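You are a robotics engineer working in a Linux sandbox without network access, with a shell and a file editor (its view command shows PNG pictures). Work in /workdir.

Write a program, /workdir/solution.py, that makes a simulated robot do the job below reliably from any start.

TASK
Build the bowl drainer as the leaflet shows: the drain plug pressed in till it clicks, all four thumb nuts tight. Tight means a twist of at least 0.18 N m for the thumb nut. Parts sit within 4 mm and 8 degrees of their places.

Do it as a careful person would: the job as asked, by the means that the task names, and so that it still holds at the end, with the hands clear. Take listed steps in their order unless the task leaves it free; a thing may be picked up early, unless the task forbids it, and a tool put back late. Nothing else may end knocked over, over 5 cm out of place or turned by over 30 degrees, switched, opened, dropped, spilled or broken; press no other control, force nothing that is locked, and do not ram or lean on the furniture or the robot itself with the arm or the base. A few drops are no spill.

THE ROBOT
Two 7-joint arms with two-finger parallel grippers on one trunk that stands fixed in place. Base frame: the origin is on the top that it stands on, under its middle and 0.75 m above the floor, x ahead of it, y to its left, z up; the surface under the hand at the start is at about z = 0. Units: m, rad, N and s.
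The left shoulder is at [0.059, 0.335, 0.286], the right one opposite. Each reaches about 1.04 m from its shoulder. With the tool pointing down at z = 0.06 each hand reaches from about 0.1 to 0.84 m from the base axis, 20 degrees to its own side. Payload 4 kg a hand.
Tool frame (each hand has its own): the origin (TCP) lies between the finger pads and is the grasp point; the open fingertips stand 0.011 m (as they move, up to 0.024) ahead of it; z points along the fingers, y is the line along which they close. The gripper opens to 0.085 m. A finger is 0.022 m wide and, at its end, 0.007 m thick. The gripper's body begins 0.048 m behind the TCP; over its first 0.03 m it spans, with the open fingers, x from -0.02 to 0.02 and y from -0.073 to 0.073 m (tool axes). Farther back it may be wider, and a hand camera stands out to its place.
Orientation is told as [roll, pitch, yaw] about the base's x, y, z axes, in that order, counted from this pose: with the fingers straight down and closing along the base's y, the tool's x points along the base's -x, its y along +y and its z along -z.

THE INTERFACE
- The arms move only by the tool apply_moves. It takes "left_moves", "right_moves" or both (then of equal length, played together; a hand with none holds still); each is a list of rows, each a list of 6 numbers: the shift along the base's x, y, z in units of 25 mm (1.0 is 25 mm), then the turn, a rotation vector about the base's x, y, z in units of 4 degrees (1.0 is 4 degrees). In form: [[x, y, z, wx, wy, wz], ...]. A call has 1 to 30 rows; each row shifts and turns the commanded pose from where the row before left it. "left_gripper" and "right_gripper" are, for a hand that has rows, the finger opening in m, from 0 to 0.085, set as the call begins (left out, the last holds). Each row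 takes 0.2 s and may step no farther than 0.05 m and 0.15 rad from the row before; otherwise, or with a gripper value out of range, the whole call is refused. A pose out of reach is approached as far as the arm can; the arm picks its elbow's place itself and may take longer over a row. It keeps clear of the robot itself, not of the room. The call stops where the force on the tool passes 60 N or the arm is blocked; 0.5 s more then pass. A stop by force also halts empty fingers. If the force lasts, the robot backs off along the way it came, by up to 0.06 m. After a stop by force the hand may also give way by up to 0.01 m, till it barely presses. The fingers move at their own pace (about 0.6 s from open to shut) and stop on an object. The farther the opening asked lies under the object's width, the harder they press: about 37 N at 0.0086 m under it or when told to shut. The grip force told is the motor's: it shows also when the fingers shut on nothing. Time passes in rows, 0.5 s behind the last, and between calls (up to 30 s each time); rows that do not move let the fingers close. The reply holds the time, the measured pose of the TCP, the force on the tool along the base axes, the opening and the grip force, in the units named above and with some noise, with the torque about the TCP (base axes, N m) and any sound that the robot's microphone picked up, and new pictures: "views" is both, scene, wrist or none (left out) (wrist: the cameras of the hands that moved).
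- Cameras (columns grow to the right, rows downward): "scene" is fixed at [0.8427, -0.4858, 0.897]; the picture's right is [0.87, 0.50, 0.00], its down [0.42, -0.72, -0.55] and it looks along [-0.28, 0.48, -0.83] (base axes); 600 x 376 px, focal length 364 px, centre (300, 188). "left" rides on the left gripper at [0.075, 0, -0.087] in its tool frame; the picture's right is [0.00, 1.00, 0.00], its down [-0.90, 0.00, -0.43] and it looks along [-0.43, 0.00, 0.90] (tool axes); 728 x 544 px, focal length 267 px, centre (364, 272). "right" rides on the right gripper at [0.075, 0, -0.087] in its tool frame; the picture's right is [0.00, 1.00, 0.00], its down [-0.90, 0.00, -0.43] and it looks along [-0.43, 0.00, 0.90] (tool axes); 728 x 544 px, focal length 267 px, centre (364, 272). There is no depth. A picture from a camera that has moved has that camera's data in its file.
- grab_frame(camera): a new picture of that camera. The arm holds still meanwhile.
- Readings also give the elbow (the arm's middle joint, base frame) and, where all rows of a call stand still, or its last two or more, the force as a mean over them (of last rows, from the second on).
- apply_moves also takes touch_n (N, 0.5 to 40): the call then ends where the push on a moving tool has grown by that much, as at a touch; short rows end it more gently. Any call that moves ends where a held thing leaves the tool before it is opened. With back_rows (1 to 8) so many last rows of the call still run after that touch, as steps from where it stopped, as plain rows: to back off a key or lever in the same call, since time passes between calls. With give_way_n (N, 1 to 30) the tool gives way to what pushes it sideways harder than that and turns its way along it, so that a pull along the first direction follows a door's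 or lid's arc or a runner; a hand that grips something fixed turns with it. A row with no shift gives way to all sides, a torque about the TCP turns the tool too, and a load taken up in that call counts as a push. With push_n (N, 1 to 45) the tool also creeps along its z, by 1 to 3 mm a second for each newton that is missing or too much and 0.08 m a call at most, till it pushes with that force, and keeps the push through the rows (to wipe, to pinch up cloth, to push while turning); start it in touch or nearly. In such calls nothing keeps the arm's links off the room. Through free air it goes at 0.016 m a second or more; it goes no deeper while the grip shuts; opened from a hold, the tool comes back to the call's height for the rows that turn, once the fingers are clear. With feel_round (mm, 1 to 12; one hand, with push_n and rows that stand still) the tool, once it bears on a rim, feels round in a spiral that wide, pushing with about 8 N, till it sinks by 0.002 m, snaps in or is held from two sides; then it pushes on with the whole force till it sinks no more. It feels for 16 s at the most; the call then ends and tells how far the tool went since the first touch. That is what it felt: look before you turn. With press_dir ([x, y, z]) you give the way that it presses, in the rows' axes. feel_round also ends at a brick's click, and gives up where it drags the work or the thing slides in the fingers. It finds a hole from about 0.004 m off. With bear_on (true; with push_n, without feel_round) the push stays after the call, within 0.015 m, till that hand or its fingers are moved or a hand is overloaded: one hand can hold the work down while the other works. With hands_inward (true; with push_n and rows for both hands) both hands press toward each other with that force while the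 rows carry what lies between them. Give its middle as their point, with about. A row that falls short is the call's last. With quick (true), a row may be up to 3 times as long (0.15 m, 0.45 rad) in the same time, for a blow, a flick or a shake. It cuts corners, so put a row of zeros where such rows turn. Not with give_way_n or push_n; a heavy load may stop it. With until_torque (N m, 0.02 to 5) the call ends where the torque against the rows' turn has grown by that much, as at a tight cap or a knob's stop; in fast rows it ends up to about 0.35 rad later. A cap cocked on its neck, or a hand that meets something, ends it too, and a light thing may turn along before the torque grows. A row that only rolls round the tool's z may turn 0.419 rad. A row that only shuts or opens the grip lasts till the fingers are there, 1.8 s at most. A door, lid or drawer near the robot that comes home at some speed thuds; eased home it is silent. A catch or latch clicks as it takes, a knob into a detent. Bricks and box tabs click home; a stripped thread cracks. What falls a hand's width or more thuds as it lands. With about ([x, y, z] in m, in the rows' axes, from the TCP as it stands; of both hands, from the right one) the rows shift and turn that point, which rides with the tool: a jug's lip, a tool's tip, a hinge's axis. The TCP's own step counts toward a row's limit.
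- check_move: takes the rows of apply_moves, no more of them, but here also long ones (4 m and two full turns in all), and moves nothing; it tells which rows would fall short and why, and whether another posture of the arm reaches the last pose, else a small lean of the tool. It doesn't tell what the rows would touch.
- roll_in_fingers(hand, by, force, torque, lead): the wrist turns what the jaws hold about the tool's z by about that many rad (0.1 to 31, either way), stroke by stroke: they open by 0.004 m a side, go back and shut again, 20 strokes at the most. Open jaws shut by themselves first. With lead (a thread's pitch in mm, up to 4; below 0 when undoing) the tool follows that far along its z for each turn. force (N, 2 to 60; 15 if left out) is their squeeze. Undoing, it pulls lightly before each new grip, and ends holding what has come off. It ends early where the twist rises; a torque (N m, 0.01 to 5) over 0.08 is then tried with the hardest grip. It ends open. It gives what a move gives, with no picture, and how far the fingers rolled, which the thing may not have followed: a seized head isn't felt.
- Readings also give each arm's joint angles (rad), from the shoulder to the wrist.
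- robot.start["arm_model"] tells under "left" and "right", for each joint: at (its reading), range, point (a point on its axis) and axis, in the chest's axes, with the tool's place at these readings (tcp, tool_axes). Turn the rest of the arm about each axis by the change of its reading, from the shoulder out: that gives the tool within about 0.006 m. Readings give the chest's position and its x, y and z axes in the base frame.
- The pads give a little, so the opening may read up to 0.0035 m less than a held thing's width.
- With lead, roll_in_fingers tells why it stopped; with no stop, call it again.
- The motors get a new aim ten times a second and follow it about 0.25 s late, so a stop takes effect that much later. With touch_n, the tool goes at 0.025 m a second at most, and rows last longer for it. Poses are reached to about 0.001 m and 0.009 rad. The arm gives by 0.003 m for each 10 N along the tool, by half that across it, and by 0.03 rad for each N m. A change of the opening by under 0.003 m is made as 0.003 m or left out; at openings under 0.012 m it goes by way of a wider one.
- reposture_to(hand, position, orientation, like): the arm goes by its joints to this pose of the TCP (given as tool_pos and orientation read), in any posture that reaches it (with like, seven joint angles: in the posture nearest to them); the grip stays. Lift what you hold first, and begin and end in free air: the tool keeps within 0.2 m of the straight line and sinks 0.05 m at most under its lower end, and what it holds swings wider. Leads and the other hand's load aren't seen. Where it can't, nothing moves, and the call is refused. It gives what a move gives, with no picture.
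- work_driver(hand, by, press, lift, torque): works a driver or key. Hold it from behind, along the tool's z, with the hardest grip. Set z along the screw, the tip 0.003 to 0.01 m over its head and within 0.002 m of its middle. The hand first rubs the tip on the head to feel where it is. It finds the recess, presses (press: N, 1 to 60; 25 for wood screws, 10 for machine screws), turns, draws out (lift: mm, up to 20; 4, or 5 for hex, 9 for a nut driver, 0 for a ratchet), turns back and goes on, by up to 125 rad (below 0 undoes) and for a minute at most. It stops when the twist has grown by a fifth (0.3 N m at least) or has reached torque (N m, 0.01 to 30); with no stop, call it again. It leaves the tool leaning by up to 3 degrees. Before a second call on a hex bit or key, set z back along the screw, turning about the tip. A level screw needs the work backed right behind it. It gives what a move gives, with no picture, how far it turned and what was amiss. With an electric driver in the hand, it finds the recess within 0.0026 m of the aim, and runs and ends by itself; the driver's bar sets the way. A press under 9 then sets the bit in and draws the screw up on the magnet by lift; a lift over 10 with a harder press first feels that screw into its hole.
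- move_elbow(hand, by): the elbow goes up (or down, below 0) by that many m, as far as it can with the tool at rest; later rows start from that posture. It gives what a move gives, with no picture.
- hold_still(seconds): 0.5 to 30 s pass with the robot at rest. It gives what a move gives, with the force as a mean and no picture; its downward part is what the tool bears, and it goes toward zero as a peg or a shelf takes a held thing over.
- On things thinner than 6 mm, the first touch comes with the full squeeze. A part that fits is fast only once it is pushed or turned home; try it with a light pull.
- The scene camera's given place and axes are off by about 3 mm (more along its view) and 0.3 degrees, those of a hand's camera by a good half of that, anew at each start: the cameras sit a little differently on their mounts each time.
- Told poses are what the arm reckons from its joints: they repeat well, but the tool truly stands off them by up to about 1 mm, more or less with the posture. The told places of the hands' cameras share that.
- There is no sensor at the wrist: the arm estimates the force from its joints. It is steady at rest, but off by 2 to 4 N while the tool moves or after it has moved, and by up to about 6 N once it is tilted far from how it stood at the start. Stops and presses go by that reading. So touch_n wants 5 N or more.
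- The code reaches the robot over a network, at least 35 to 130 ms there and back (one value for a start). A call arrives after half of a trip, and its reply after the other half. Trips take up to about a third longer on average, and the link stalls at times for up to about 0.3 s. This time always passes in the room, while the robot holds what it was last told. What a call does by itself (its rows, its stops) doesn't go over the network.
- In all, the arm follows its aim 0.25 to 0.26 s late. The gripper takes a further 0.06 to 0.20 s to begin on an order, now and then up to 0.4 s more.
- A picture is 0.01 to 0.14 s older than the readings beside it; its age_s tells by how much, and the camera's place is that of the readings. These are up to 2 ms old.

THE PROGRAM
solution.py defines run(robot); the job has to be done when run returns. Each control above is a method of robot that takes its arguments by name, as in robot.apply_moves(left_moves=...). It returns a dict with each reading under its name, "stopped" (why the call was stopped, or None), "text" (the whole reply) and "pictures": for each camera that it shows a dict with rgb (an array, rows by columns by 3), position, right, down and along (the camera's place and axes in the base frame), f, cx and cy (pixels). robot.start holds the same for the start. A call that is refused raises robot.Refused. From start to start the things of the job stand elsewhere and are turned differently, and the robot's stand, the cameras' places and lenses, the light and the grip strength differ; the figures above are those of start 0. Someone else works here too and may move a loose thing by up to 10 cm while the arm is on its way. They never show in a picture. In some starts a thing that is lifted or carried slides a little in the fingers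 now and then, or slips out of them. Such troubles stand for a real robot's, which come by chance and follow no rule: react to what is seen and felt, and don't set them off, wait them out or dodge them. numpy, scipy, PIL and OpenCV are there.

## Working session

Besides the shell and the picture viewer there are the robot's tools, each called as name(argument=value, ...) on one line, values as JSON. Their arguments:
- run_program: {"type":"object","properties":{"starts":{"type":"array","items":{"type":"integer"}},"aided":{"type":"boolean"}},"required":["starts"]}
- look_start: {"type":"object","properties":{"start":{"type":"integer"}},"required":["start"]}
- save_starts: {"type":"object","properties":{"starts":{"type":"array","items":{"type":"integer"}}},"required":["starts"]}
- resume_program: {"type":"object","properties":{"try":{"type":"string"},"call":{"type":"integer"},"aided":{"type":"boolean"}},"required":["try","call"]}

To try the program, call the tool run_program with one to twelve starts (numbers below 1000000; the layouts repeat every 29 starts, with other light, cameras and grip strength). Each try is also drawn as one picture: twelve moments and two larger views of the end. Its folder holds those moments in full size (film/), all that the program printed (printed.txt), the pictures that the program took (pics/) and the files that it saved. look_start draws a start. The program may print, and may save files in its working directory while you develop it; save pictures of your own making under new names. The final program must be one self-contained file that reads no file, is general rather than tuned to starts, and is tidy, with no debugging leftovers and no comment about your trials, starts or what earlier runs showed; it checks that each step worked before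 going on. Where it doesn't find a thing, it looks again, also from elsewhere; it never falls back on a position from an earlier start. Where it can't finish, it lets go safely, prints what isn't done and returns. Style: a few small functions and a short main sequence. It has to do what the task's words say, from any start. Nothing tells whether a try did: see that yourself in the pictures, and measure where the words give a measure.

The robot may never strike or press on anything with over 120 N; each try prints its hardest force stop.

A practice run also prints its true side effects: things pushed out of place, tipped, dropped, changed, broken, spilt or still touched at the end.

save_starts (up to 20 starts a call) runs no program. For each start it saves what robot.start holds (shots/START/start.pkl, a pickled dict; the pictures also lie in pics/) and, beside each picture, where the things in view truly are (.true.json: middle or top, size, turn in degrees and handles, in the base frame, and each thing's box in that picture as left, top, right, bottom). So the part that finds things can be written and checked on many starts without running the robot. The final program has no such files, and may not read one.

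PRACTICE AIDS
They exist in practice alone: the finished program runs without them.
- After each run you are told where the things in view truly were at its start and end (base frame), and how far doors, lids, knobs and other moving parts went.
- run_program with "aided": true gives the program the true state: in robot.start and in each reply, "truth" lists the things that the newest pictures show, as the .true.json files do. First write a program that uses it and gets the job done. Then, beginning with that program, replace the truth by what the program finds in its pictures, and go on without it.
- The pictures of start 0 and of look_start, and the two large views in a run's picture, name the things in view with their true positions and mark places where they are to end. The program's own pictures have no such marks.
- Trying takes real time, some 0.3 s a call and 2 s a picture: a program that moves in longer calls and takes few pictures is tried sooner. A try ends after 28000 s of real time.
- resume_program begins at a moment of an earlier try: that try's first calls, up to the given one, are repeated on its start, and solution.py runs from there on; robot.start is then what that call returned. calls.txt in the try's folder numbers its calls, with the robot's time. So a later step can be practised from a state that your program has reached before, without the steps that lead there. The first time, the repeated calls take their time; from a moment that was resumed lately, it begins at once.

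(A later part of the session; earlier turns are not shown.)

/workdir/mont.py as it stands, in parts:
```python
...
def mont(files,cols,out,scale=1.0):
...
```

```bash
cd /workdir; cat src/j_work.py; cat z_dev.py
```

```text
# ---------------------------------------------------------------- the work

TRIES = 2


class Worker:
    """Both arms at the bench."""

    def __init__(self, robot):
        self.robot, self.bench = robot, Bench()
        self.arms = [Arm(robot, side) for side in ("left", "right")]

    def travel(self, arm, goal, **options):
        """Goes up and over everything, to the goal or as near above it as is clear."""
        for other in self.arms:
            if other is not arm and not other.at(other.parking, 0.05, 4):
                self.pass_over(other, other.parking)
        self.pass_over(arm, goal, **options)

    def pass_over(self, arm, goal, look=False, **options):
        goal = arm.within_reach(at_height(goal, max(goal[2, 3], self.bench.clear_height(arm, [goal]))))
        height = 0.0
        for _ in range(3):
            way = arm.sweep(*(at_height(end, max(end[2, 3], height)) for end in (arm.tool, goal)))
            height = max(height, self.bench.clear_height(arm, way))
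        path = between(arm.tool, way[0], 0.02) + way + way[-1:] + between(way[-1], goal, 0.025)
        stopped = arm.follow(path, look=look, **options)
        self.mind_load(arm)
        if not stopped and not arm.at(goal):
            log("short", arm.side, arm.reply["text"])
            self.recover(arm, goal, height, look)
        elif stopped:
            raise Trouble(f"the {arm.side} arm was stopped: {stopped}")

    def recover(self, arm, goal, height, look):
        """Reaches a goal by the joints where the straight way fell short."""
        height = max(height + 0.06, goal[2, 3], arm.tool[2, 3])
        arm.go(arm.within_reach(at_height(arm.tool, height)))
        arm.shunned.append(goal)
        arm.repose(arm.within_reach(at_height(goal, height)))
        arm.go(goal, look=look)
        self.mind_load(arm)
        if not arm.at(goal):
            raise Trouble(f"the {arm.side} arm does not get there")

    @staticmethod
    def mind_load(arm):
        """Notices a part that has slipped out of the fingers."""
        if arm.load and arm.gap < arm.grip - 6 * MM:
            thing, arm.load = arm.load, None
            thing.lose(arm.tool[:3, 3])
            raise Trouble(f"the {thing.kind.name} slipped out of the fingers")

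    def look_at(self, point, height):
        """A picture of a point of the bench, from about so high above it."""
        def appraise(cost, arm, tool):
            return cost + 40 * max(0, self.bench.clear_height(arm, [tool]) - tool[2, 3]), (arm, tool)
        options = []
        for arm, yaw, lean in itertools.product(self.arms, np.arange(12) * np.pi / 6, (0, 0.3)):
            turn = rot(UP * yaw) @ DOWN @ rot(Y * lean)
            tool = pose(point - turn @ carry(CAMERA, np.array([0, -0.3, 1]) * height), turn)
            cost = arm.strain(tool) + 3 * lean + apart(tool, arm.tool) + 0.3 * twist(tool, arm.tool)
            options += [] if any(other.load for other in self.arms) and not arm.load else [(cost, arm, tool)]
        choice = cheapest(options, appraise)[1]
        if choice is None:
            return []
        self.travel(*choice, look=True, gap=None if choice[0].load else OPEN)
        return [choice[0].view]

    def survey(self):
        """Looks the bench over and finds the parts."""
        bench, scene = self.bench, self.robot.start["pictures"]["scene"]
        views = [View(scene, told_place(scene))] + [arm.view for arm in self.arms]
        bench.find_mat(views)
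        for side in (0.2, -0.2):
            if bench.mat is None:
                views += self.look_at(np.array([0.55, side, 0]), 0.45)
                bench.find_mat(views)
        if bench.mat is None:
            raise Trouble("the mat is not to be seen")
        for x, y in ((-0.33, 0.07), (-0.33, -0.09), (-0.11, -0.09), (-0.11, 0.07), (0.11, 0.07), (0.11, -0.09), (0.33, -0.09), (0.33, 0.07)):
            views += self.look_at(carry(bench.mat, (x, y, 0)), 0.27)
        bench.mat = fit(MAT_SHAPE, bench.mat, views[3:] or views, spread((3, 3, 0), (0, 0, 0.4)))[0]
        for kind in KIT:
            bench.find(kind, views, bench.mat, (1.1, 0.56), kind.rests)

    def search(self, kind):
        """Looks from place to place till one more part of this kind is found."""
        bench, missing, views = self.bench, self.bench.missing(kind), []
        spots = list(carry(bench.mat, [(x, y, 0) for x in np.arange(0.42, -0.43, -0.14) for y in (0.11, -0.02, -0.15)]))
        for thing in missing:
            if thing.lost_at is not None:
                spots = [thing.lost_at] + sorted(spots, key=lambda spot: np.linalg.norm(spot - thing.lost_at))
        for spot in spots:
            views = views[-2:] + self.look_at(spot, 0.18 + kind.shape.radius)
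            bench.find(kind, views, flat(*spot), np.full(2, 0.28), kind.rests)
            if len(bench.missing(kind)) < len(missing):
                return
        raise Trouble(f"a {kind.name} is not to be found")

    def relocate(self, thing, view):
        """Measures a loose part anew in a picture; looks round it if it is not where it was."""
        place, quality = self.bench.measure(thing, thing.place, [view])
        log("relocate", thing, place, quality)
        if quality > 0.45:
            thing.place = place
            return
        thing.lose(thing.middle)
        self.bench.find(thing.kind, [view], flat(*thing.lost_at), (0.3, 0.3), thing.kind.rests)
        raise Trouble(f"the {thing.kind.name} is not where it was")

    def watch_tray(self, arm):
        """Measures the tray anew in the hand's picture."""
        bench, view = self.bench, arm.view
        others = [body for body in bench.bodies(bench.tray)] + arm.bodies(arm.tool)[2:]
        place, quality = fit(TRAY.shape, bench.tray.place, [view], spread((2, 2, 0.6), (0.15, 0.15, 0.6)), others)
        log("tray", bench.tray, place, quality)
        if quality > 0.45:
            bench.move_tray(place)
            return
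        bench.tray.lose(bench.tray.middle)
        bench.find(TRAY, [view], flat(*bench.tray.lost_at), (0.3, 0.3), TRAY.rests)
        if bench.tray.place is None:
            self.search(TRAY)
        bench.move_tray(bench.tray.place)

    def watch_load(self, arm):
        """Measures in the hand's picture how the part lies in the fingers."""
        guess, fits = arm.tool @ arm.held, []
        pinch = carry(arm.tool, (0, 0, finger_tip(arm.gap) - 4 * MM))
        for penalty, errors in ((0, ((1.2, 0.4, 0.5), (0.6, 1.5, 0.6))), (0.12, ((4, 0.5, 4), (1, 7, 1)))):
            place, quality = fit(arm.load.shape, guess, [arm.view], spread(*errors, arm.tool), about=pinch)
            fits.append((place, quality - penalty))
        place, quality = max(fits, key=lambda f: f[1])
        log("load", arm, fits)
        if quality > 0.35:
            arm.held = inverse(arm.tool) @ place

    def take(self, move):
        """Looks at the part from close by and grips it."""
        arm, hold, thing = move.arm, move.hold, move.thing
        thing.place = move.start
        self.travel(arm, move.start @ hold.tool, gap=OPEN, look=True)
        self.relocate(thing, arm.view)
        tool = thing.place @ hold.tool
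        worse = self.bench.crowding(hold, thing.place, [thing]) - self.bench.crowding(hold, move.start, [thing])
        if apart(thing.place, move.start) > 0.012 or twist(thing.place, move.start) > 0.3 or worse > 1.5:
            raise Trouble(f"the {thing.kind.name} lies otherwise than it seemed")
        arm.go(at_height(tool, arm.tool[2, 3]), gap=hold.opening)
        arm.go(tool, step=5 * MM, touch_n=9)
        if arm.at(tool, 2.5 * MM):
            arm.follow([], gap=hold.width - 9 * MM, rest=1)
            if -4.5 * MM < arm.gap - hold.width < 2.5 * MM:
                arm.load, arm.held, arm.grip, thing.place = thing, inverse(hold.tool), arm.gap, None
                return
            arm.follow([], gap=hold.opening, rest=1)
        arm.shunned.append(tool)
        self.withdraw(arm)
        raise Trouble(f"the fingers missed the {thing.kind.name}")

    def withdraw(self, arm, look=False):
        """Goes straight up till the hand is clear."""
        height = max(arm.tool[2, 3], self.bench.clear_height(arm, [arm.tool]))
        arm.go(shifted(arm.tool, UP * 0.012), arm.within_reach(at_height(arm.tool, height + 5 * MM)), look=look)

    def release(self, arm, look=False):
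        thing, arm.load = arm.load, None
        thing.place = arm.tool @ arm.held
        arm.follow([], gap=arm.grip + 12 * MM, rest=1)
        self.withdraw(arm, look)

    def set_down(self, arm, place):
        """Lays the load on the bench."""
        self.travel(arm, place @ inverse(arm.held), look=True)
        self.watch_load(arm)
        tool = self.bench.grounded(arm.load.shape, place) @ inverse(arm.held)
        arm.go(at_height(tool, arm.tool[2, 3]), shifted(tool, -UP * 2 * MM), step=3 * MM, touch_n=6)
        self.mind_load(arm)
        self.release(arm)

    def aim(self, arm, seat):
        """Brings the load just over its seat, by pictures, and gives the tool's pose for the seated part."""
        kind = arm.load.kind
        self.travel(arm, self.bench.tray.place @ seat @ inverse(arm.held), look=True)
        for _ in range(4):
            self.watch_load(arm)
            self.watch_tray(arm)
            home = self.bench.tray.place @ seat @ inverse(arm.held)
            hover = shifted(home, UP * (kind.entry + 7 * MM))
            aside = apart(at_height(hover, arm.tool[2, 3]), arm.tool)
            if aside < 3.5 * MM and arm.at(hover, 0.02):
                return home
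            if aside > 0.012 and arm.within_reach(arm.tool) is arm.tool:
                self.travel(arm, home, look=True)
            else:
                arm.go(at_height(hover, max(arm.tool[2, 3] - 2 * aside, hover[2, 3])), hover, step=5 * MM, touch_n=9, look=True)
                self.mind_load(arm)
                if arm.view is None or not arm.at(hover):
                    self.withdraw(arm, look=True)
        raise Trouble(f"the {kind.name} does not get over its place")

    def insert(self, arm, home):
        """Lowers the load into its seat and presses it home; tells whether it went all the way."""
        kind = arm.load.kind
        arm.go(shifted(home, UP * (kind.entry + 5 * MM)), step=8 * MM)
        arm.go(shifted(home, UP * (kind.entry + 4 * MM)), shifted(home, -UP * 2 * MM), step=3 * MM, touch_n=7)
        log("lowered", arm, home)
        self.mind_load(arm)
        if kind is NUT:
            return self.tighten(arm, home)
        if arm.tool[2, 3] - home[2, 3] > kind.entry - 3 * MM:
            arm.press(15, 3, feel_round=4)
            log("felt", arm, home)
        arm.press(32 if kind is PLUG else 20, 6)
        log("pressed", arm, home)
        self.mind_load(arm)
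        return arm.tool[2, 3] - home[2, 3] < 3 * MM

    def tighten(self, arm, home):
        for _ in range(7):
            before = arm.tool[2, 3]
            arm.note(self.robot.roll_in_fingers(hand=arm.side, by=15.7, force=20, torque=0.27, lead=1.0))
            log("rolled", arm, home)
            if before - arm.tool[2, 3] < 1.2 * MM:
                break
        arm.grip = arm.gap - 8 * MM
        return True

    def carry_out(self, move):
        """Makes one move; tells whether it fitted the part."""
        arm, thing = move.arm, move.thing
        seat = inverse(self.bench.tray.place) @ move.goal
        self.take(move)
        if move.seat is None:
            self.set_down(arm, move.goal)
            return False
        for _ in range(3):
            if self.insert(arm, self.aim(arm, seat)):
                self.release(arm, look=True)
                return self.inspect(arm, thing, seat)
            self.withdraw(arm)
        arm.shunned.append(move.goal @ move.hold.tool)
        raise Trouble(f"the {thing.kind.name} does not go in")

    def inspect(self, arm, thing, seat):
        """Checks in the hand's picture that a part sits where it belongs."""
        thing.seat = seat
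        self.watch_tray(arm)
        place, quality = fit(thing.shape, thing.place, [arm.view], spread((1.5, 1.5, 2), 2), self.bench.bodies(thing))
        log("inspect", thing, place, quality)
        return True

    def fit_all(self, kind, seats):
        """Fits a part of this kind to each of the seats; gives the seats that stay empty."""
        free = list(seats)
        for _ in range(TRIES * (len(seats) + 1)):
            if not free:
                break
            move = None
            try:
                if len(self.bench.missing(kind)) == len(free):
                    self.search(kind)
                move = next_move(self.bench, self.arms, kind, free)
                if self.carry_out(move):
                    free = [seat for seat in free if seat is not move.seat]
            except (Trouble, self.robot.Refused) as trouble:
                print(f"Trying again: {trouble}")
                if move and move.arm.load:
                    self.set_down(move.arm, move.start)
        return free


def run(robot):
    worker = Worker(robot)
    worker.survey()
    for kind, places in LEAFLET_STEPS:
        worker.fit_all(kind, places)
    for arm in worker.arms:
        worker.pass_over(arm, arm.parking)


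# ---------------------------------------------------------------- development hooks
import time, pickle, os, traceback
REC = {"f": None, "t0": time.time(), "robot": None, "worker": None, "truth": {}}
np.set_printoptions(precision=1, suppress=True, linewidth=200)
def dump(*item):
    if REC["f"]: pickle.dump(item, REC["f"]); REC["f"].flush()
def slim(reply):
    r = dict(reply)
    r["pictures"] = {k: dict(p, rgb=cv2.imencode(".png", np.asarray(p["rgb"]))[1]) for k, p in reply.get("pictures", {}).items()}
    return r
def true_err(kind, place):
    c = [t for t in REC["truth"] if t["name"] == kind.name]
    if not c or place is None: return ""
    m = carry(place, kind.shape.middle); t = min(c, key=lambda t: np.linalg.norm(m - t["centre"]))
    return "err %s tilt %.0f/%s" % ((m - t["centre"]) / MM, np.degrees(angle(place[:3, 2], UP)), t["tilt"])
def delta(a, b, frame=np.eye(4)):
    return "d%s r%s" % ((a - b)[:3, 3] @ frame[:3, :3] / MM, np.degrees(rotvec(a[:3, :3] @ b[:3, :3].T) @ frame[:3, :3]))
def state():
    w = REC["worker"]
    return dict(mat=w.bench.mat, things=[(t.kind.name, t.place, t.seat) for t in w.bench.things],
                arms=[(a.mount, a.load and w.bench.things.index(a.load), a.held) for a in w.arms])
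def log(tag, *a):
    w = REC["worker"]
    if tag in ("relocate", "tray", "inspect"):
        thing, place, q = a
        print("  ", tag, thing.kind.name, "q%.2f" % q, delta(place, thing.place), true_err(thing.kind, place))
        dump(tag, w.bench.things.index(thing), place, q, state())
    elif tag == "load":
        arm, fits = a
        for place, q in fits:
            print("   load q%.2f" % q, delta(place, arm.tool @ arm.held, arm.tool), true_err(arm.load.kind, place))
        dump(tag, arm.side, fits, state())
    elif tag in ("lowered", "felt", "pressed", "rolled"):
        arm, home = a
        print("  ", tag, delta(arm.tool, home), "F", arm.force, "gap %.1f" % (arm.gap / MM))
    else:
        print("  ", tag, *a)
class Spy:
    def __init__(s, robot):
        s.r = robot; s.start = robot.start; s.Refused = robot.Refused; s.n = 0; s.last = time.time(); s.sim = 0; s.real = 0; s.pics = 0
        REC["truth"] = robot.start.get("truth", [])
        dump("start", slim(robot.start))
    def __getattr__(s, name):
        def call(**k):
            t = time.time(); think = t - s.last
            try: r = getattr(s.r, name)(**k)
            except s.Refused as e:
                print("REFUSED", name, {a: b for a, b in k.items() if "moves" not in a}, e); s.last = time.time(); raise
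            s.n += 1; s.last = time.time(); s.real += s.last - t; s.pics += len(r.get("pictures", {}))
            if r.get("pictures") and "truth" in r: REC["truth"] = r["truth"]
            known = ("time_s", "left_", "right_", "chest")
            extra = " | ".join(l for l in r["text"].split("\n") if l.strip() and not l.startswith(known) and ".png" not in l)
            print("#%d t%.1f [%.1f+%.1fs] %s" % (s.n, r.get("time_s", 0), think, s.last - t, name[:5]),
                  {a: (len(b) if "moves" in a else round(b, 4) if isinstance(b, float) else b) for a, b in k.items() if a not in ("like", "orientation", "position", "press_dir")}, r.get("stopped") or "", extra[:600])
            dump("call", s.n, name, k, slim(r))
            return r
        return call
_init = Worker.__init__
def _new_init(self, robot):
    REC["worker"] = self; _init(self, robot)
Worker.__init__ = _new_init
_survey = Worker.survey
def _new_survey(self):
    _survey(self)
    for t in self.bench.things:
        print("   found", t.kind.name, None if t.place is None else t.middle / MM)
    dump("survey", state())
Worker.survey = _new_survey
_fit_all = Worker.fit_all
def _new_fit_all(self, kind, seats):
    print("=====", kind.name, "real %.0f" % (time.time() - REC["t0"]), "call", self.robot.n)
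    dump("step", kind.name, self.robot.n, state())
    try: return _fit_all(self, kind, seats)
    except Exception:
        print(traceback.format_exc())
        if getattr(self.robot.r, "mock", 0): raise
        for arm in self.arms:
            if arm.load: self.release(arm)
        return seats
Worker.fit_all = _new_fit_all
_run = run
def run(robot):
    if not getattr(robot, "mock", 0): REC["f"] = open("rec.pkl", "wb")
    REC["t0"] = time.time(); spy = Spy(robot)
    try: _run(spy)
    finally: print("END real %.0f in calls %.0f calls %d pics %d" % (time.time() - REC["t0"], spy.real, spy.n, spy.pics))
```

```bash
cd /workdir; cat dev.py lib.py mont.py clean.sh sum.sh; cat mock.py; ls runs runs/006_start0 | head -50
```

```text
import json,glob,cv2,numpy as np,pickle
def load_pic(path):
    d=json.load(open(path.replace('.png','.json')))
    d={k:(np.array(v,float) if isinstance(v,list) else v) for k,v in d.items()}
    d['rgb']=cv2.imread(path)[:,:,::-1].copy(); d['path']=path
    return d
def rectify(p,z,x0,x1,y0,y1,res,T=np.eye(4),grid=0.01):
    xs=np.arange(x0,x1,res);ys=np.arange(y1,y0,-res)
    X,Y=np.meshgrid(xs,ys);P=np.stack([X,Y,np.full_like(X,z)],-1)@T[:3,:3].T+T[:3,3]-p['position']
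    d=P@p['along'];u=P@p['right']/d*p['f']+p['cx']-.5;v=P@p['down']/d*p['f']+p['cy']-.5
    im=cv2.remap(p['rgb'][:,:,::-1].copy(),u.astype('f4'),v.astype('f4'),cv2.INTER_CUBIC)
    if grid:
        for x in np.arange(np.ceil(x0/grid),x1/grid)*grid:
            c=int(round((x-x0)/res));im[:8,c:c+1]=(0,0,255);cv2.putText(im,'%d'%round(x*1000),(c-8,20),0,0.33,(0,255,255))
        for y in np.arange(np.ceil(y0/grid),y1/grid)*grid:
            c=int(round((y1-y)/res));im[c:c+1,:8]=(0,0,255);cv2.putText(im,'%d'%round(y*1000),(10,c+4),0,0.33,(0,255,255))
    return im
def truth(st):
    T={}
    for c in ['scene','left','right']:
        for t in json.load(open(f'/workdir/shots/{st}/pics/000_{c}.true.json'))['things']:
            T[(t['name'],tuple(t['centre']))]=t
    return list(T.values())
def start(st): return pickle.load(open(f'/workdir/shots/{st}/start.pkl','rb'))
import os,sys
os.environ['OMP_NUM_THREADS']='1';os.environ['OPENBLAS_NUM_THREADS']='1'
import glob
exec(compile(''.join(open(f).read() for f in sorted(glob.glob('/workdir/src/[a-z]_*.py'))),'/workdir/all.py','exec'))
open('/workdir/all.py','w').write(''.join(open(f).read() for f in sorted(glob.glob('/workdir/src/[a-z]_*.py'))))
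cv2.setNumThreads(1)
from dev import *
from mont import mont
def draw(v,items,scale=2,gamma=1):
    im=cv2.resize((255*(v.image[:,:,::-1].clip(0,255)/255)**gamma).astype('u1'),None,fx=scale,fy=scale,interpolation=cv2.INTER_CUBIC)
    for sh,T in items:
        e=v.edges(sh,T,[(m,U) for m,U in items if U is not T],3000)
        for p in e.pixels: cv2.circle(im,tuple(((p+.5)*scale*8-4).astype(int)),5,(0,0,255),-1,shift=3)
    return im
def start_views(st):
    S=start(st);V=[View(S['pictures']['scene'],told_place(S['pictures']['scene']))]
    M=finger_marks();M.middle=CAMERA[:3,3]
    for side in('left','right'):
        p=S['pictures'][side];tool=pose(S[side+'_tool_pos'],told_place(p)[:3,:3]@CAMERA[:3,:3].T)
        P,q=fit(M,np.eye(4),[View(p,CAMERA)],spread(2.5,.15))
        V.append(View(p,tool@inverse(P)@CAMERA,tool,S[side+'_finger_gap']))
    return V
def log(*a): print(*a)
import sys,cv2,numpy as np
def mont(files,cols,out,scale=1.0):
    ims=[cv2.imread(f) if isinstance(f,str) else f for f in files]
    ims=[cv2.resize(i,None,fx=scale,fy=scale,interpolation=cv2.INTER_AREA if scale<1 else cv2.INTER_CUBIC) for i in ims]
    h=max(i.shape[0] for i in ims);w=max(i.shape[1] for i in ims)
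    rows=(len(ims)+cols-1)//cols
    M=np.zeros((rows*h,cols*w,3),np.uint8)
    for k,i in enumerate(ims):
        r,c=divmod(k,cols);M[r*h:r*h+i.shape[0],c*w:c*w+i.shape[1]]=i
    cv2.imwrite(out,M)
if __name__=='__main__':
    mont(sys.argv[4:],int(sys.argv[2]),sys.argv[1],float(sys.argv[3]))
sed -E "s/(left|right) joints allow a turn about the tool's z of: \[[^]]*\]( \| )?//; s/; the commanded pose now lies on the row's line, as far along as the tool got//g; s/\| stopped in row.*//; s/the force on the tool changed by as much as was asked/TOUCH/; s/stopped in row [0-9]+ \((left|right) hand\): the force on the tool changed by as much as was asked//; s/hardest press of base, trunk or arm so far/HARD/; s/_moves//; s/'//g; s/, views: wrist/ V/; s/(left|right)_gripper/g/; s/stops so far/st/; s/apply //" "$@" | grep -vE '^#[0-9]+ t[0-9.]+ \[[^]]*\] \{(left|right): [0-9]+(, g: [0-9.]+)?( V)?\} *(HARD: [0-9]+ N \| st: [0-9]+)? *$' | awk '/^   load/{if(l){l=0;next} l=1} {print}'
grep -hE "plan|Trying|HIT|RESULT|END|short|Error|Trace|found.*None|\*\*" "$@" | cut -c1-250
from lib import *
import lib,copy,time
exec(compile(open('/workdir/z_dev.py').read(),'/workdir/z_dev.py','exec'),lib.__dict__)
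KINDS={k.name:k for k in KIT}
def S(): return Shape()
def look_solids(kind):
    sol=[(p,c,col) for p,c,col in kind.shape.solids]
    x=S()
    def hole(d,z0,z1,a=0,b=0): x.solid(ring(d,z0-.05,a,b)+ring(d,z1+.05,a,b),HOLE)
    if kind is TRAY:
        for s in SOCKETS: x.solid(block(13.2,13.2,29,30.05,*s),HOLE)
        hole(19,19,19.5,*DRAIN)
    if kind is SHELF:
        for a in(105,-105):
            for b in(64,-64): hole(7,0,11.3,a,b)
    if kind is RAIL:
        for b in(64,-64): hole(7.4,0,12.9,0,b)
    if kind is NUT:
        hole(6.4,0,15.8);sol=sol[1:]
        for k in range(8): x.solid([tuple(carry(flat(yaw=k*np.pi/4),(a,b,z))) for a,b in((0,0),(10.7,-4.43),(12.9,-1.3),(12.9,1.3),(10.7,4.43)) for z in(4.5,15.8)],TEAL)
    if kind is HOLDER:
        sol=[];x.solid(block(51,51,0,3),TEAL)
        for s in(-1,1): x.solid(block(51.6,2.9,0,69.5,0,s*24.35),TEAL).solid(block(2.9,51.6,0,69.5,s*24.35),TEAL)
    return sol+x.solids
LOOK={k:look_solids(k) for k in KIT}
COL={LIGHT:(190,190,188),TEAL:(20,125,125),DARK:(38,38,42),HOLE:(25,25,28),STEEL:(150,150,160),9:(58,58,66),8:(170,178,195)}
def render(frame,pic,bodies,rng):
    H,W=pic['rgb'].shape[:2];f=pic['f'];c=np.array([pic['cx'],pic['cy']])-.5
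    zb=np.full((H,W),9,'f4');im=np.full((H,W,3),110,'f4');back=inverse(frame);sun=unit(np.array([.3,.5,.8]))
    for solids,T in bodies:
        M=back@T
        for planes,corners,col in solids:
            P=carry(M,corners)
            if P[:,2].max()<.01: continue
            if P[:,2].min()<.01: u0,v0,u1,v1=0,0,W,H
            else:
                q=P[:,:2]/P[:,2:]*f+c;u0,v0=np.maximum(np.floor(q.min(0)).astype(int),0);u1,v1=np.minimum(np.ceil(q.max(0)).astype(int)+1,(W,H))
            if u1<=u0 or v1<=v0: continue
            n=(planes[:,:3]@M[:3,:3].T).astype('f4');d=(planes[:,3]-n@M[:3,3]).astype('f4')
            x=((np.arange(u0,u1)-c[0])/f).astype('f4')[None];y=((np.arange(v0,v1)-c[1])/f).astype('f4')[:,None]
            near=np.zeros((v1-v0,u1-u0),'f4');far=near+9;idx=np.zeros(near.shape,'u1')
            for k in range(len(n)):
                r=n[k,0]*x+(n[k,1]*y+n[k,2]);t=-d[k]/np.where(r==0,1e-9,r)
                m=(r<0)&(t>near);near[m]=t[m];idx[m]=k;far=np.where(r>0,np.minimum(far,t),far)
            hit=(near<far)&(near>0.005)&(near<zb[v0:v1,u0:u1]);zb[v0:v1,u0:u1][hit]=near[hit]
            nw=planes[:,:3]@T[:3,:3].T;sh=.62+.25*nw@sun+.15*nw[:,2]
            im[v0:v1,u0:u1][hit]=(sh[:,None]*np.array(COL[col]))[idx[hit]]
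    return np.clip(cv2.GaussianBlur(im,(0,0),.7)+rng.normal(size=(H,W,1))*1.5,0,255).astype('u1')
def true_bench(st,rng):
    B=Bench();tr=truth(st);t=[t for t in tr if t['name']=='drip tray'][0]
    B.mat=flat(*t['centre'][:2],0,np.radians(t['yaw']))@flat(0,-.06)
    for t in tr:
        k=KINDS[t['name']];th=B.missing(k)[0];yaw=np.radians(t['yaw'])
        rest=k.rests[0] if t['tilt']<25 else min(k.rests,key=lambda r:abs(np.degrees(np.arccos(r[2,2]))-t['tilt']))
        if k is LEG: yaw+=np.pi
        if k is NUT and 25<t['tilt']<60:
            x,y,_=carry(inverse(B.mat),t['centre']);yaw=heading(B.mat)+(np.pi/2*np.sign(y) if abs(abs(y)-.16)<abs(abs(x)-.44) else np.pi*(x<0))
            rest=pose(rotation=rot(Y*np.radians(t['tilt'])));rest=shifted(rest,-carry(rest,k.shape.middle))@flat(yaw=rng.uniform(0,1))
        T=B.grounded(k.shape,flat(*t['centre'][:2],0,yaw)@rest)
        th.place=B.settled(k.shape,T) if 3<t['tilt']<25 else T
    for k in KIT:
        for th in B.missing(k):
            while 1:
                T=B.mat@flat(rng.uniform(.1,.42),rng.uniform(-.14,.1),0,rng.uniform(0,6))@k.rests[0]
                if B.clearance([(k.shape,T)])>.012: th.place=T;break
    return B
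class Refused(Exception): pass
class Mock:
    mock=1;Refused=Refused
    def __init__(s,st,trouble=''):
        s.rng=np.random.default_rng(st);s.B=true_bench(st,s.rng);s.S=start(st);s.t=0;s.hits=[];s.trouble=trouble;s.done=set()
        class R: start=s.S
        s.A={d:Arm(R,d) for d in('left','right')}
        for a in s.A.values(): a.gap=a.ask=OPEN;a.q=a.joints[6];a.mount=CAMERA;a.fine=a.posture(a.tool)[2]
        s.start=s.reply(['left','right','scene']);s.start['arm_model']=s.S['arm_model']
    def place(s,th):
        for a in s.A.values():
            if a.load is th: return a.tool@a.held
        return th.place
    def reply(s,cams=(),stopped=None,text=''):
        r=dict(stopped=stopped,text=text,time_s=s.t,pictures={});r['chest position']=s.S['chest position']
        for d,a in s.A.items():
            r[d+'_tool_pos']=a.tool[:3,3].round(4).tolist();r[d+'_orientation']=Rotation.from_matrix(a.tool[:3,:3]@DOWN).as_euler('xyz').round(3).tolist()
            r[d+'_force']=[0,0,0];r[d+'_finger_gap']=a.gap;r[d+'_joint angles']=[0]*6+[a.q]
        for d in cams:
            p=dict(s.S['pictures'][d]);F=told_place(p) if d=='scene' else s.A[d].tool@CAMERA
            bodies=[(LOOK[t.kind],s.place(t)) for t in s.B.things]+[([(a,b,9) for a,b,_ in MAT_SHAPE.solids],s.B.mat),
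                ([(a,b,8) for a,b,_ in S().solid(block(1600,1000,-30,0,0,295),0).solids+S().solid([(x,y,z) for x in(-200,200) for y,z in((215,0),(365,265),(370,0))],0).solids],s.B.mat)]
            bodies+=[(gripper(round(a.gap/MM)).solids,a.tool) for a in s.A.values()]
            p.update(rgb=render(F,p,bodies,s.rng),position=F[:3,3],right=F[:3,0],down=F[:3,1],along=F[:3,2]);r['pictures'][d]=p
            if os.environ.get('PICS'): cv2.imwrite('v/m%03d.png'%getattr(s,'np',0),p['rgb'][:,:,::-1]);s.np=getattr(s,'np',0)+1
        r['truth']=[dict(name=t.kind.name,centre=carry(s.place(t),t.shape.middle),tilt=round(np.degrees(angle(s.place(t)[:3,2],UP)))) for t in s.B.things]
        return r
    def column(s,th,T):
        for kind,seats in LEAFLET_STEPS:
            for seat in seats if kind is th.kind else []:
                for tw in kind.twins:
                    G=s.B.tray.place@seat@tw;d=(T-G)[:3,3]
                    if np.hypot(*d[:2])<1.6*MM and (twist(T,G)<.06 or kind in(NUT,PLUG) and T[2,2]>.995): return G,seat@tw
        return None,None
    def blocked(s,a,tool):
        hand=[(gripper(round(a.gap/MM)),tool),(WRIST,tool)]
        if s.B.headroom(hand)<-.5*MM and min(carry(tool,hand[0][0].corners)[:,2]-s.B.floor(carry(tool,hand[0][0].corners)))<-.5*MM: return 'hand-ground'
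        for th in s.B.things:
            if th.place is not None:
                for sh,T in hand:
                    if np.linalg.norm(carry(T,sh.middle)-th.middle)<sh.radius+th.shape.radius and distance(sh,T,th.shape,th.place)<-1.5*MM: return 'hand-'+th.kind.name
        if a.load:
            T=tool@a.held;G,_=s.column(a.load,T)
            if G is not None: return 'seat' if T[2,3]<G[2,3]+(5*MM if a.load.kind is NUT else 0) else None
            if s.B.grounded(a.load.shape,T)[2,3]>T[2,3]+.5*MM: return 'load-ground'
            if s.B.clearance([(a.load.shape,T)])<-.5*MM: return 'load-thing'
    def grip(s,a,ask):
        a.ask=ask
        if a.load:
            if ask>a.gap:
                th=a.load;T=a.tool@a.held;a.load=None;G,seat=s.column(th,T);a.gap=ask
                if G is not None and T[2,3]-G[2,3]<th.kind.entry: th.place,th.seat=G,seat
                else:
                    th.place=s.B.settled(th.shape,T,s.B.bodies(th))
                    if T[2,3]-th.place[2,3]>4*MM: s.hits.append('dropped %s %.0f'%(th.kind.name,(T[2,3]-th.place[2,3])/MM))
            return
        if ask<a.gap:
            for th in s.B.things[1:]:
                if th.place is None: continue
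                P=carry(inverse(a.tool)@th.place,np.vstack([th.shape.points,th.shape.corners]));tip=finger_tip(ask+9*MM)
                P=P[(np.abs(P[:,0])<.011)&(P[:,2]<tip)&(P[:,2]>tip-.037)&(np.abs(P[:,1])<a.gap/2+.002)]
                if len(P) and np.ptp(P[:,1])>ask:
                    a.load=th;a.held=shifted(inverse(a.tool)@th.place,-Y*(P[:,1].max()+P[:,1].min())/2);a.gap=np.ptp(P[:,1])-MM;th.place=th.seat=None;return
        a.gap=ask
    def disturb(s,a,speed):
        if 'move' in s.trouble and not a.load and speed>.01:
            for th in s.B.things:
                if th.kind not in s.done and th.seat is None and th.place is not None and np.linalg.norm(th.middle-a.tool[:3,3])<.12 and s.rng.random()<.3:
                    for _ in range(20):
                        T=shifted(th.place,rot(UP*s.rng.uniform(0,7))@X*s.rng.uniform(.03,.1))
                        if th.kind is not TRAY: T=s.B.settled(th.shape,T)
                        if s.B.clearance([(th.shape,T)],[th])>.004 and s.B.on_table(T[:3,3]):
                            print('** moved',th.kind.name,(T-th.place)[:3,3]/MM);s.B.move_tray(T) if th.kind is TRAY else setattr(th,'place',T);s.done.add(th.kind);break
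        if a.load and speed>.012 and a.load not in s.done and s.rng.random()<.03:
            th=a.load
            if 'drop' in s.trouble and s.rng.random()<.5:
                s.done.add(th)
                for k in range(100):
                    T=s.B.grounded(th.shape,flat(*(a.tool[:2,3]+s.rng.normal(size=2)*(.02+.002*k)),0,s.rng.uniform(0,7))@th.kind.rests[s.rng.integers(len(th.kind.rests))])
                    T=s.B.settled(th.shape,T)
                    if s.B.clearance([(th.shape,T)])>.002 and s.B.on_table(T[:3,3]): break
                print('** dropped',th.kind.name,T[:3,3]/MM,T[2,2]);th.place=T;a.load=None;a.gap=a.ask;return 'the held thing left the tool'
            if 'slide' in s.trouble:
                s.done.add(th);a.held=shifted(turned(a.held,Y*s.rng.normal()*.08,np.array([0,0,.018])),a.tool[2,:3]*[1,0,1]*-.003);print('** slid',th.kind.name)
    def apply_moves(s,left_moves=None,right_moves=None,left_gripper=None,right_gripper=None,views=None,touch_n=None,push_n=None,press_dir=None,feel_round=None,**k):
        d='left' if left_moves else 'right';a=s.A[d];rows=np.array(left_moves or right_moves);g=left_gripper if d=='left' else right_gripper
        if not 1<=len(rows)<=30 or np.linalg.norm(rows[:,:3],axis=1).max()*.025>.05 or np.linalg.norm(rows[:,3:],axis=1).max()*np.radians(4)>.15: raise Refused('row too long')
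        if g is not None: s.grip(a,g);s.t+=.5
        stopped=None;text='';s.t+=.6
        if push_n:
            rows=np.tile([0,0,-.04,0,0,0],(60,1));s.t-=10;touch_n=1
        for row in rows:
            goal=pose(a.tool[:3,3]+row[:3]*.025,rot(np.radians(row[3:]*4))@a.tool[:3,:3]);step=apart(goal,a.tool)
            s.t+=max(.2,step/.025 if touch_n else 0)
            dist,bend,roll=a.posture(goal);q=a.fine+(roll-a.fine+np.pi)%(2*np.pi)-np.pi
            if dist>.732 or bend>2.03 or abs(q)>3.5: text='row fell short %.2f %.2f %.2f'%(dist,bend,q);s.hits.append(text);break
            for tool in between(a.tool,goal,MM if touch_n and goal[2,3]<a.tool[2,3] and s.blocked(a,goal) else .02) if step>1e-5 or twist(goal,a.tool)>1e-4 else []:
                why=s.blocked(a,tool)
                if why and not(tool[2,3]>a.tool[2,3]+.5*apart(tool,a.tool) and s.blocked(a,a.tool)):
                    if why not in('seat','load-ground') or not touch_n: s.hits.append(why+('(touch)' if touch_n else ''));print('** HIT',why)
                    if touch_n: stopped='touch';break
                a.tool=tool
            a.fine=q;a.q=float(np.clip(q,-3.05,3.05))
            stopped=stopped or s.disturb(a,step)
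            if stopped: break
        if push_n: stopped=None;text='a click' if a.load and s.column(a.load,a.tool@a.held)[0] is not None else ''
        return s.reply([d] if views else [],stopped,text)
    def reposture_to(s,hand,position,orientation,like):
        a=s.A[hand];a.tool=pose(position,Rotation.from_euler('xyz',orientation).as_matrix()@DOWN);a.q=a.fine=a.posture(a.tool)[2];s.t+=4;return s.reply()
    def roll_in_fingers(s,hand,by,**k):
        a=s.A[hand];s.t+=20
        if a.load:
            G,_=s.column(a.load,a.tool@a.held)
            if G is not None: a.tool=shifted(a.tool,UP*(G-a.tool@a.held)[2,3])
            s.grip(a,a.gap+.008)
        return s.reply(text='it is tight')
    def hold_still(s,seconds): s.t+=seconds;return s.reply()
if __name__=='__main__':
    for st in map(int,sys.argv[1:]):
        m=Mock(st,os.environ.get('T',''));t=time.time();lib.run(m)
        print('RESULT',st,'sim %.0f real %.0f'%(m.t,time.time()-t),'unseated',[t.kind.name for t in m.B.things[1:] if t.seat is None],'hits',collections.Counter(m.hits),flush=True)
runs:
003_start1
004_start1
005_start0
006_start0
006_start17

runs/006_start0:
calls.txt
film
film.png
pics
printed.txt
solution.py
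```

```bash
cd /workdir; cat > t4.py <<'E'
from lib import *
def crop(f,c,r,s):
    im=cv2.imread(f);x,y=c
    return cv2.resize((255*(im[max(0,y-r):y+r,max(0,x-r):x+r]/255)**.55).astype('u1'),None,fx=s,fy=s,interpolation=cv2.INTER_CUBIC)
fs=['runs/006_start0/pics/%s.png'%n for n in('065_left','071_left','072_left')]+['runs/006_start17/pics/%s.png'%n for n in('058_right','059_right','064_right')]
mont([(255*(cv2.imread(f)/255)**.6).astype('u1') for f in fs],3,'v/a.png',0.85)
E
python3 t4.py; sh clean.sh runs/006_start0/printed.txt | sed -n '/drain plug/,/spoon holder/p' | head -50 | cut -c1-260
```

```text
   find drain plug [(0.55, 0.2, [407, -322, 21], 92), (0.55, 0.19, [399, -233, 21], 95), (0.54, 0.17, [408, -343, 21], 92), (0.54, 0.08, [398, -256, 21], 92), (0.53, 0.29, [493, -364, 19], 88), (0.53, 0.75, [533, 378, 16], 0), (0.46, 0.14, [410, -343, 15], 180
   found drip tray [462.3   0.4  21.2]
   found wire shelf [ 452.6 -309.5   12.7]
   found spoon holder [526.6 229.9  40.9]
   found drain plug [532.8 378.2  15.5]
===== wire hoop real 172 call 13
   plan wire hoop 3.84 left 
   relocate wire hoop q0.79 d[-0.9 -0.4 -0.2] r[-0.2 -0.   0.1] err [-0.9  0.  -0.1] tilt 0/0
#16 t94.3 [0.0+6.6s] {left: 17, touch_n: 9}  
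   load q0.77 d[1.8 0.1 0.4] r[ 0.1  0.5 -0.2] err [-1.2 -1.  -1.1] tilt 1/1
   tray drip tray q0.67 d[-0.7 -0.8 -0.5] r[ 0.1  0.1 -0. ] err [-0.3 -0.4 -0.4] tilt 0/0
#20 t101.3 [0.0+6.3s] {left: 6, touch_n: 7}  
   lowered d[-0.6 -0.3  0.1] r[ 0.1 -0.1  0.5] F [0.3 0.  4.8] gap 13.9
#21 t103.1 [0.0+5.6s] {left: 6, push_n: 20}  
   pressed d[-0.3 -0.7  0. ] r[ 0.1 -0.1  0.3] F [-3.5  3.4 20.1] gap 13.9
   tray drip tray q0.67 d[ 0.2 -0.1  0.3] r[ 0.  0. -0.] err [-0.1 -0.5 -0.1] tilt 0/0
   inspect wire hoop q0.76 d[-0.7 -0.2 -1. ] r[-0.1 -0.2  0.4] err [-2.  -0.6 -1.2] tilt 0/0
   plan wire hoop 3.97 left 
   relocate wire hoop q0.81 d[-0.4 -0.7 -0.3] r[ 0.  -0.   0.3] err [-0.6 -0.7 -0. ] tilt 0/0
#26 t115.1 [0.0+7.3s] {left: 16, touch_n: 9}  
   load q0.81 d[-0.1  0.2  0.6] r[-0.2  1.2  0.1] err [-1.7 -0.3 -0.8] tilt 1/0
   tray drip tray q0.71 d[-0.3  0.2 -0.1] r[-0.   0.1 -0. ] err [-0.4 -0.3 -0.2] tilt 0/0
#30 t123.7 [0.0+6.9s] {left: 7, touch_n: 7}  
   lowered d[0.  0.2 0.4] r[-0.  -0.4  0.2] F [-1.8  0.9  4. ] gap 13.9
#31 t125.5 [0.0+7.4s] {left: 6, push_n: 20}  
   pressed d[ 0.1 -0.2 -0.1] r[-0.1 -0.5  0.1] F [-4.7  3.4 19.2] gap 13.9
   tray drip tray q0.73 d[ 0.4  0.1 -0.1] r[0. 0. 0.] err [-1.  -0.2 -0.3] tilt 0/0
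   inspect wire hoop q0.80 d[-0.4  0.1 -1.1] r[-0.1 -0.7  0.2] err [-1.8 -0.1 -1.6] tilt 1/0
   plan wire hoop 1.4 left 
   relocate wire hoop q0.66 d[-0.2 -0.1 -0.1] r[0.  0.3 0.2] err [-0.4 -0.3  0.4] tilt 0/0
#36 t136.1 [0.0+2.5s] {left: 6, touch_n: 9}  
   load q0.78 d[-0.5  0.1  0.8] r[-0.3  1.3 -0. ] err [-0.8 -0.5 -0.4] tilt 1/0
   tray drip tray q0.73 d[0.1 0.  0.3] r[ 0.  -0.1 -0. ] err [-0.9 -0.2  0. ] tilt 0/0
#40 t145.7 [0.0+5.9s] {left: 7, touch_n: 7} stopped in row 7 (left hand): TOUCH 
   lowered d[ 0.3 -0.2  1.1] r[ 0.1 -0.3  0.2] F [-0.2  0.   2. ] gap 13.9
#41 t147.4 [0.0+7.5s] {left: 6, push_n: 20}  
   pressed d[ 0.4 -0.5  0.2] r[ 0.1 -0.2  0.1] F [-4.1  5.9 19.6] gap 13.9
   tray drip tray q0.72 d[ 0.1 -0.4 -0.3] r[-0.  0.  0.] err [-0.9 -0.6 -0.3] tilt 0/0
   inspect wire hoop q0.82 d[ 0.  -0.1 -0.4] r[ 0.  -1.2  0.1] err [-1.5 -0.8 -0.9] tilt 1/0
===== drain plug real 389 call 43
   plan drain plug 0.04 left 
   relocate drain plug q0.63 d[-0.3 -1.  -0.6] r[ 0.1 -0.  -2.7] err [-0.5 -0.8 -2.1] tilt 0/0
#46 t160.3 [0.0+3.9s] {left: 14, touch_n: 9}  
   load q0.60 d[-1.2  0.1 -0.1] r[ 0.  -1.8 -0. ] err [-1.   0.5 -2.2] tilt 2/0
   tray drip tray q0.72 d[ 0.3  0.2 -0. ] r[-0.  -0.  -0.1] err [-0.6 -0.4 -0.3] tilt 0/0
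#50 t170.1 [0.0+4.3s] {left: 6, touch_n: 7} stopped in row 6 (left hand): TOUCH 
   lowered d[-0.2 -0.2  3.2] r[0.1 0.  0.2] F [0.4 0.4 0.4] gap 28.4
#51 t171.9 [0.0+6.0s] {left: 6, push_n: 32}  
   pressed d[ 1.4 -0.6 -1.9] r[-0.1 -0.4  0. ] F [-7.1  3.1 30.1] gap 28.7
   tray drip tray q0.72 d[ 2.1 -1.6  0.1] r[-0.  -0.  -0.3] err [-0.5 -0.9 -0.2] tilt 0/0
```

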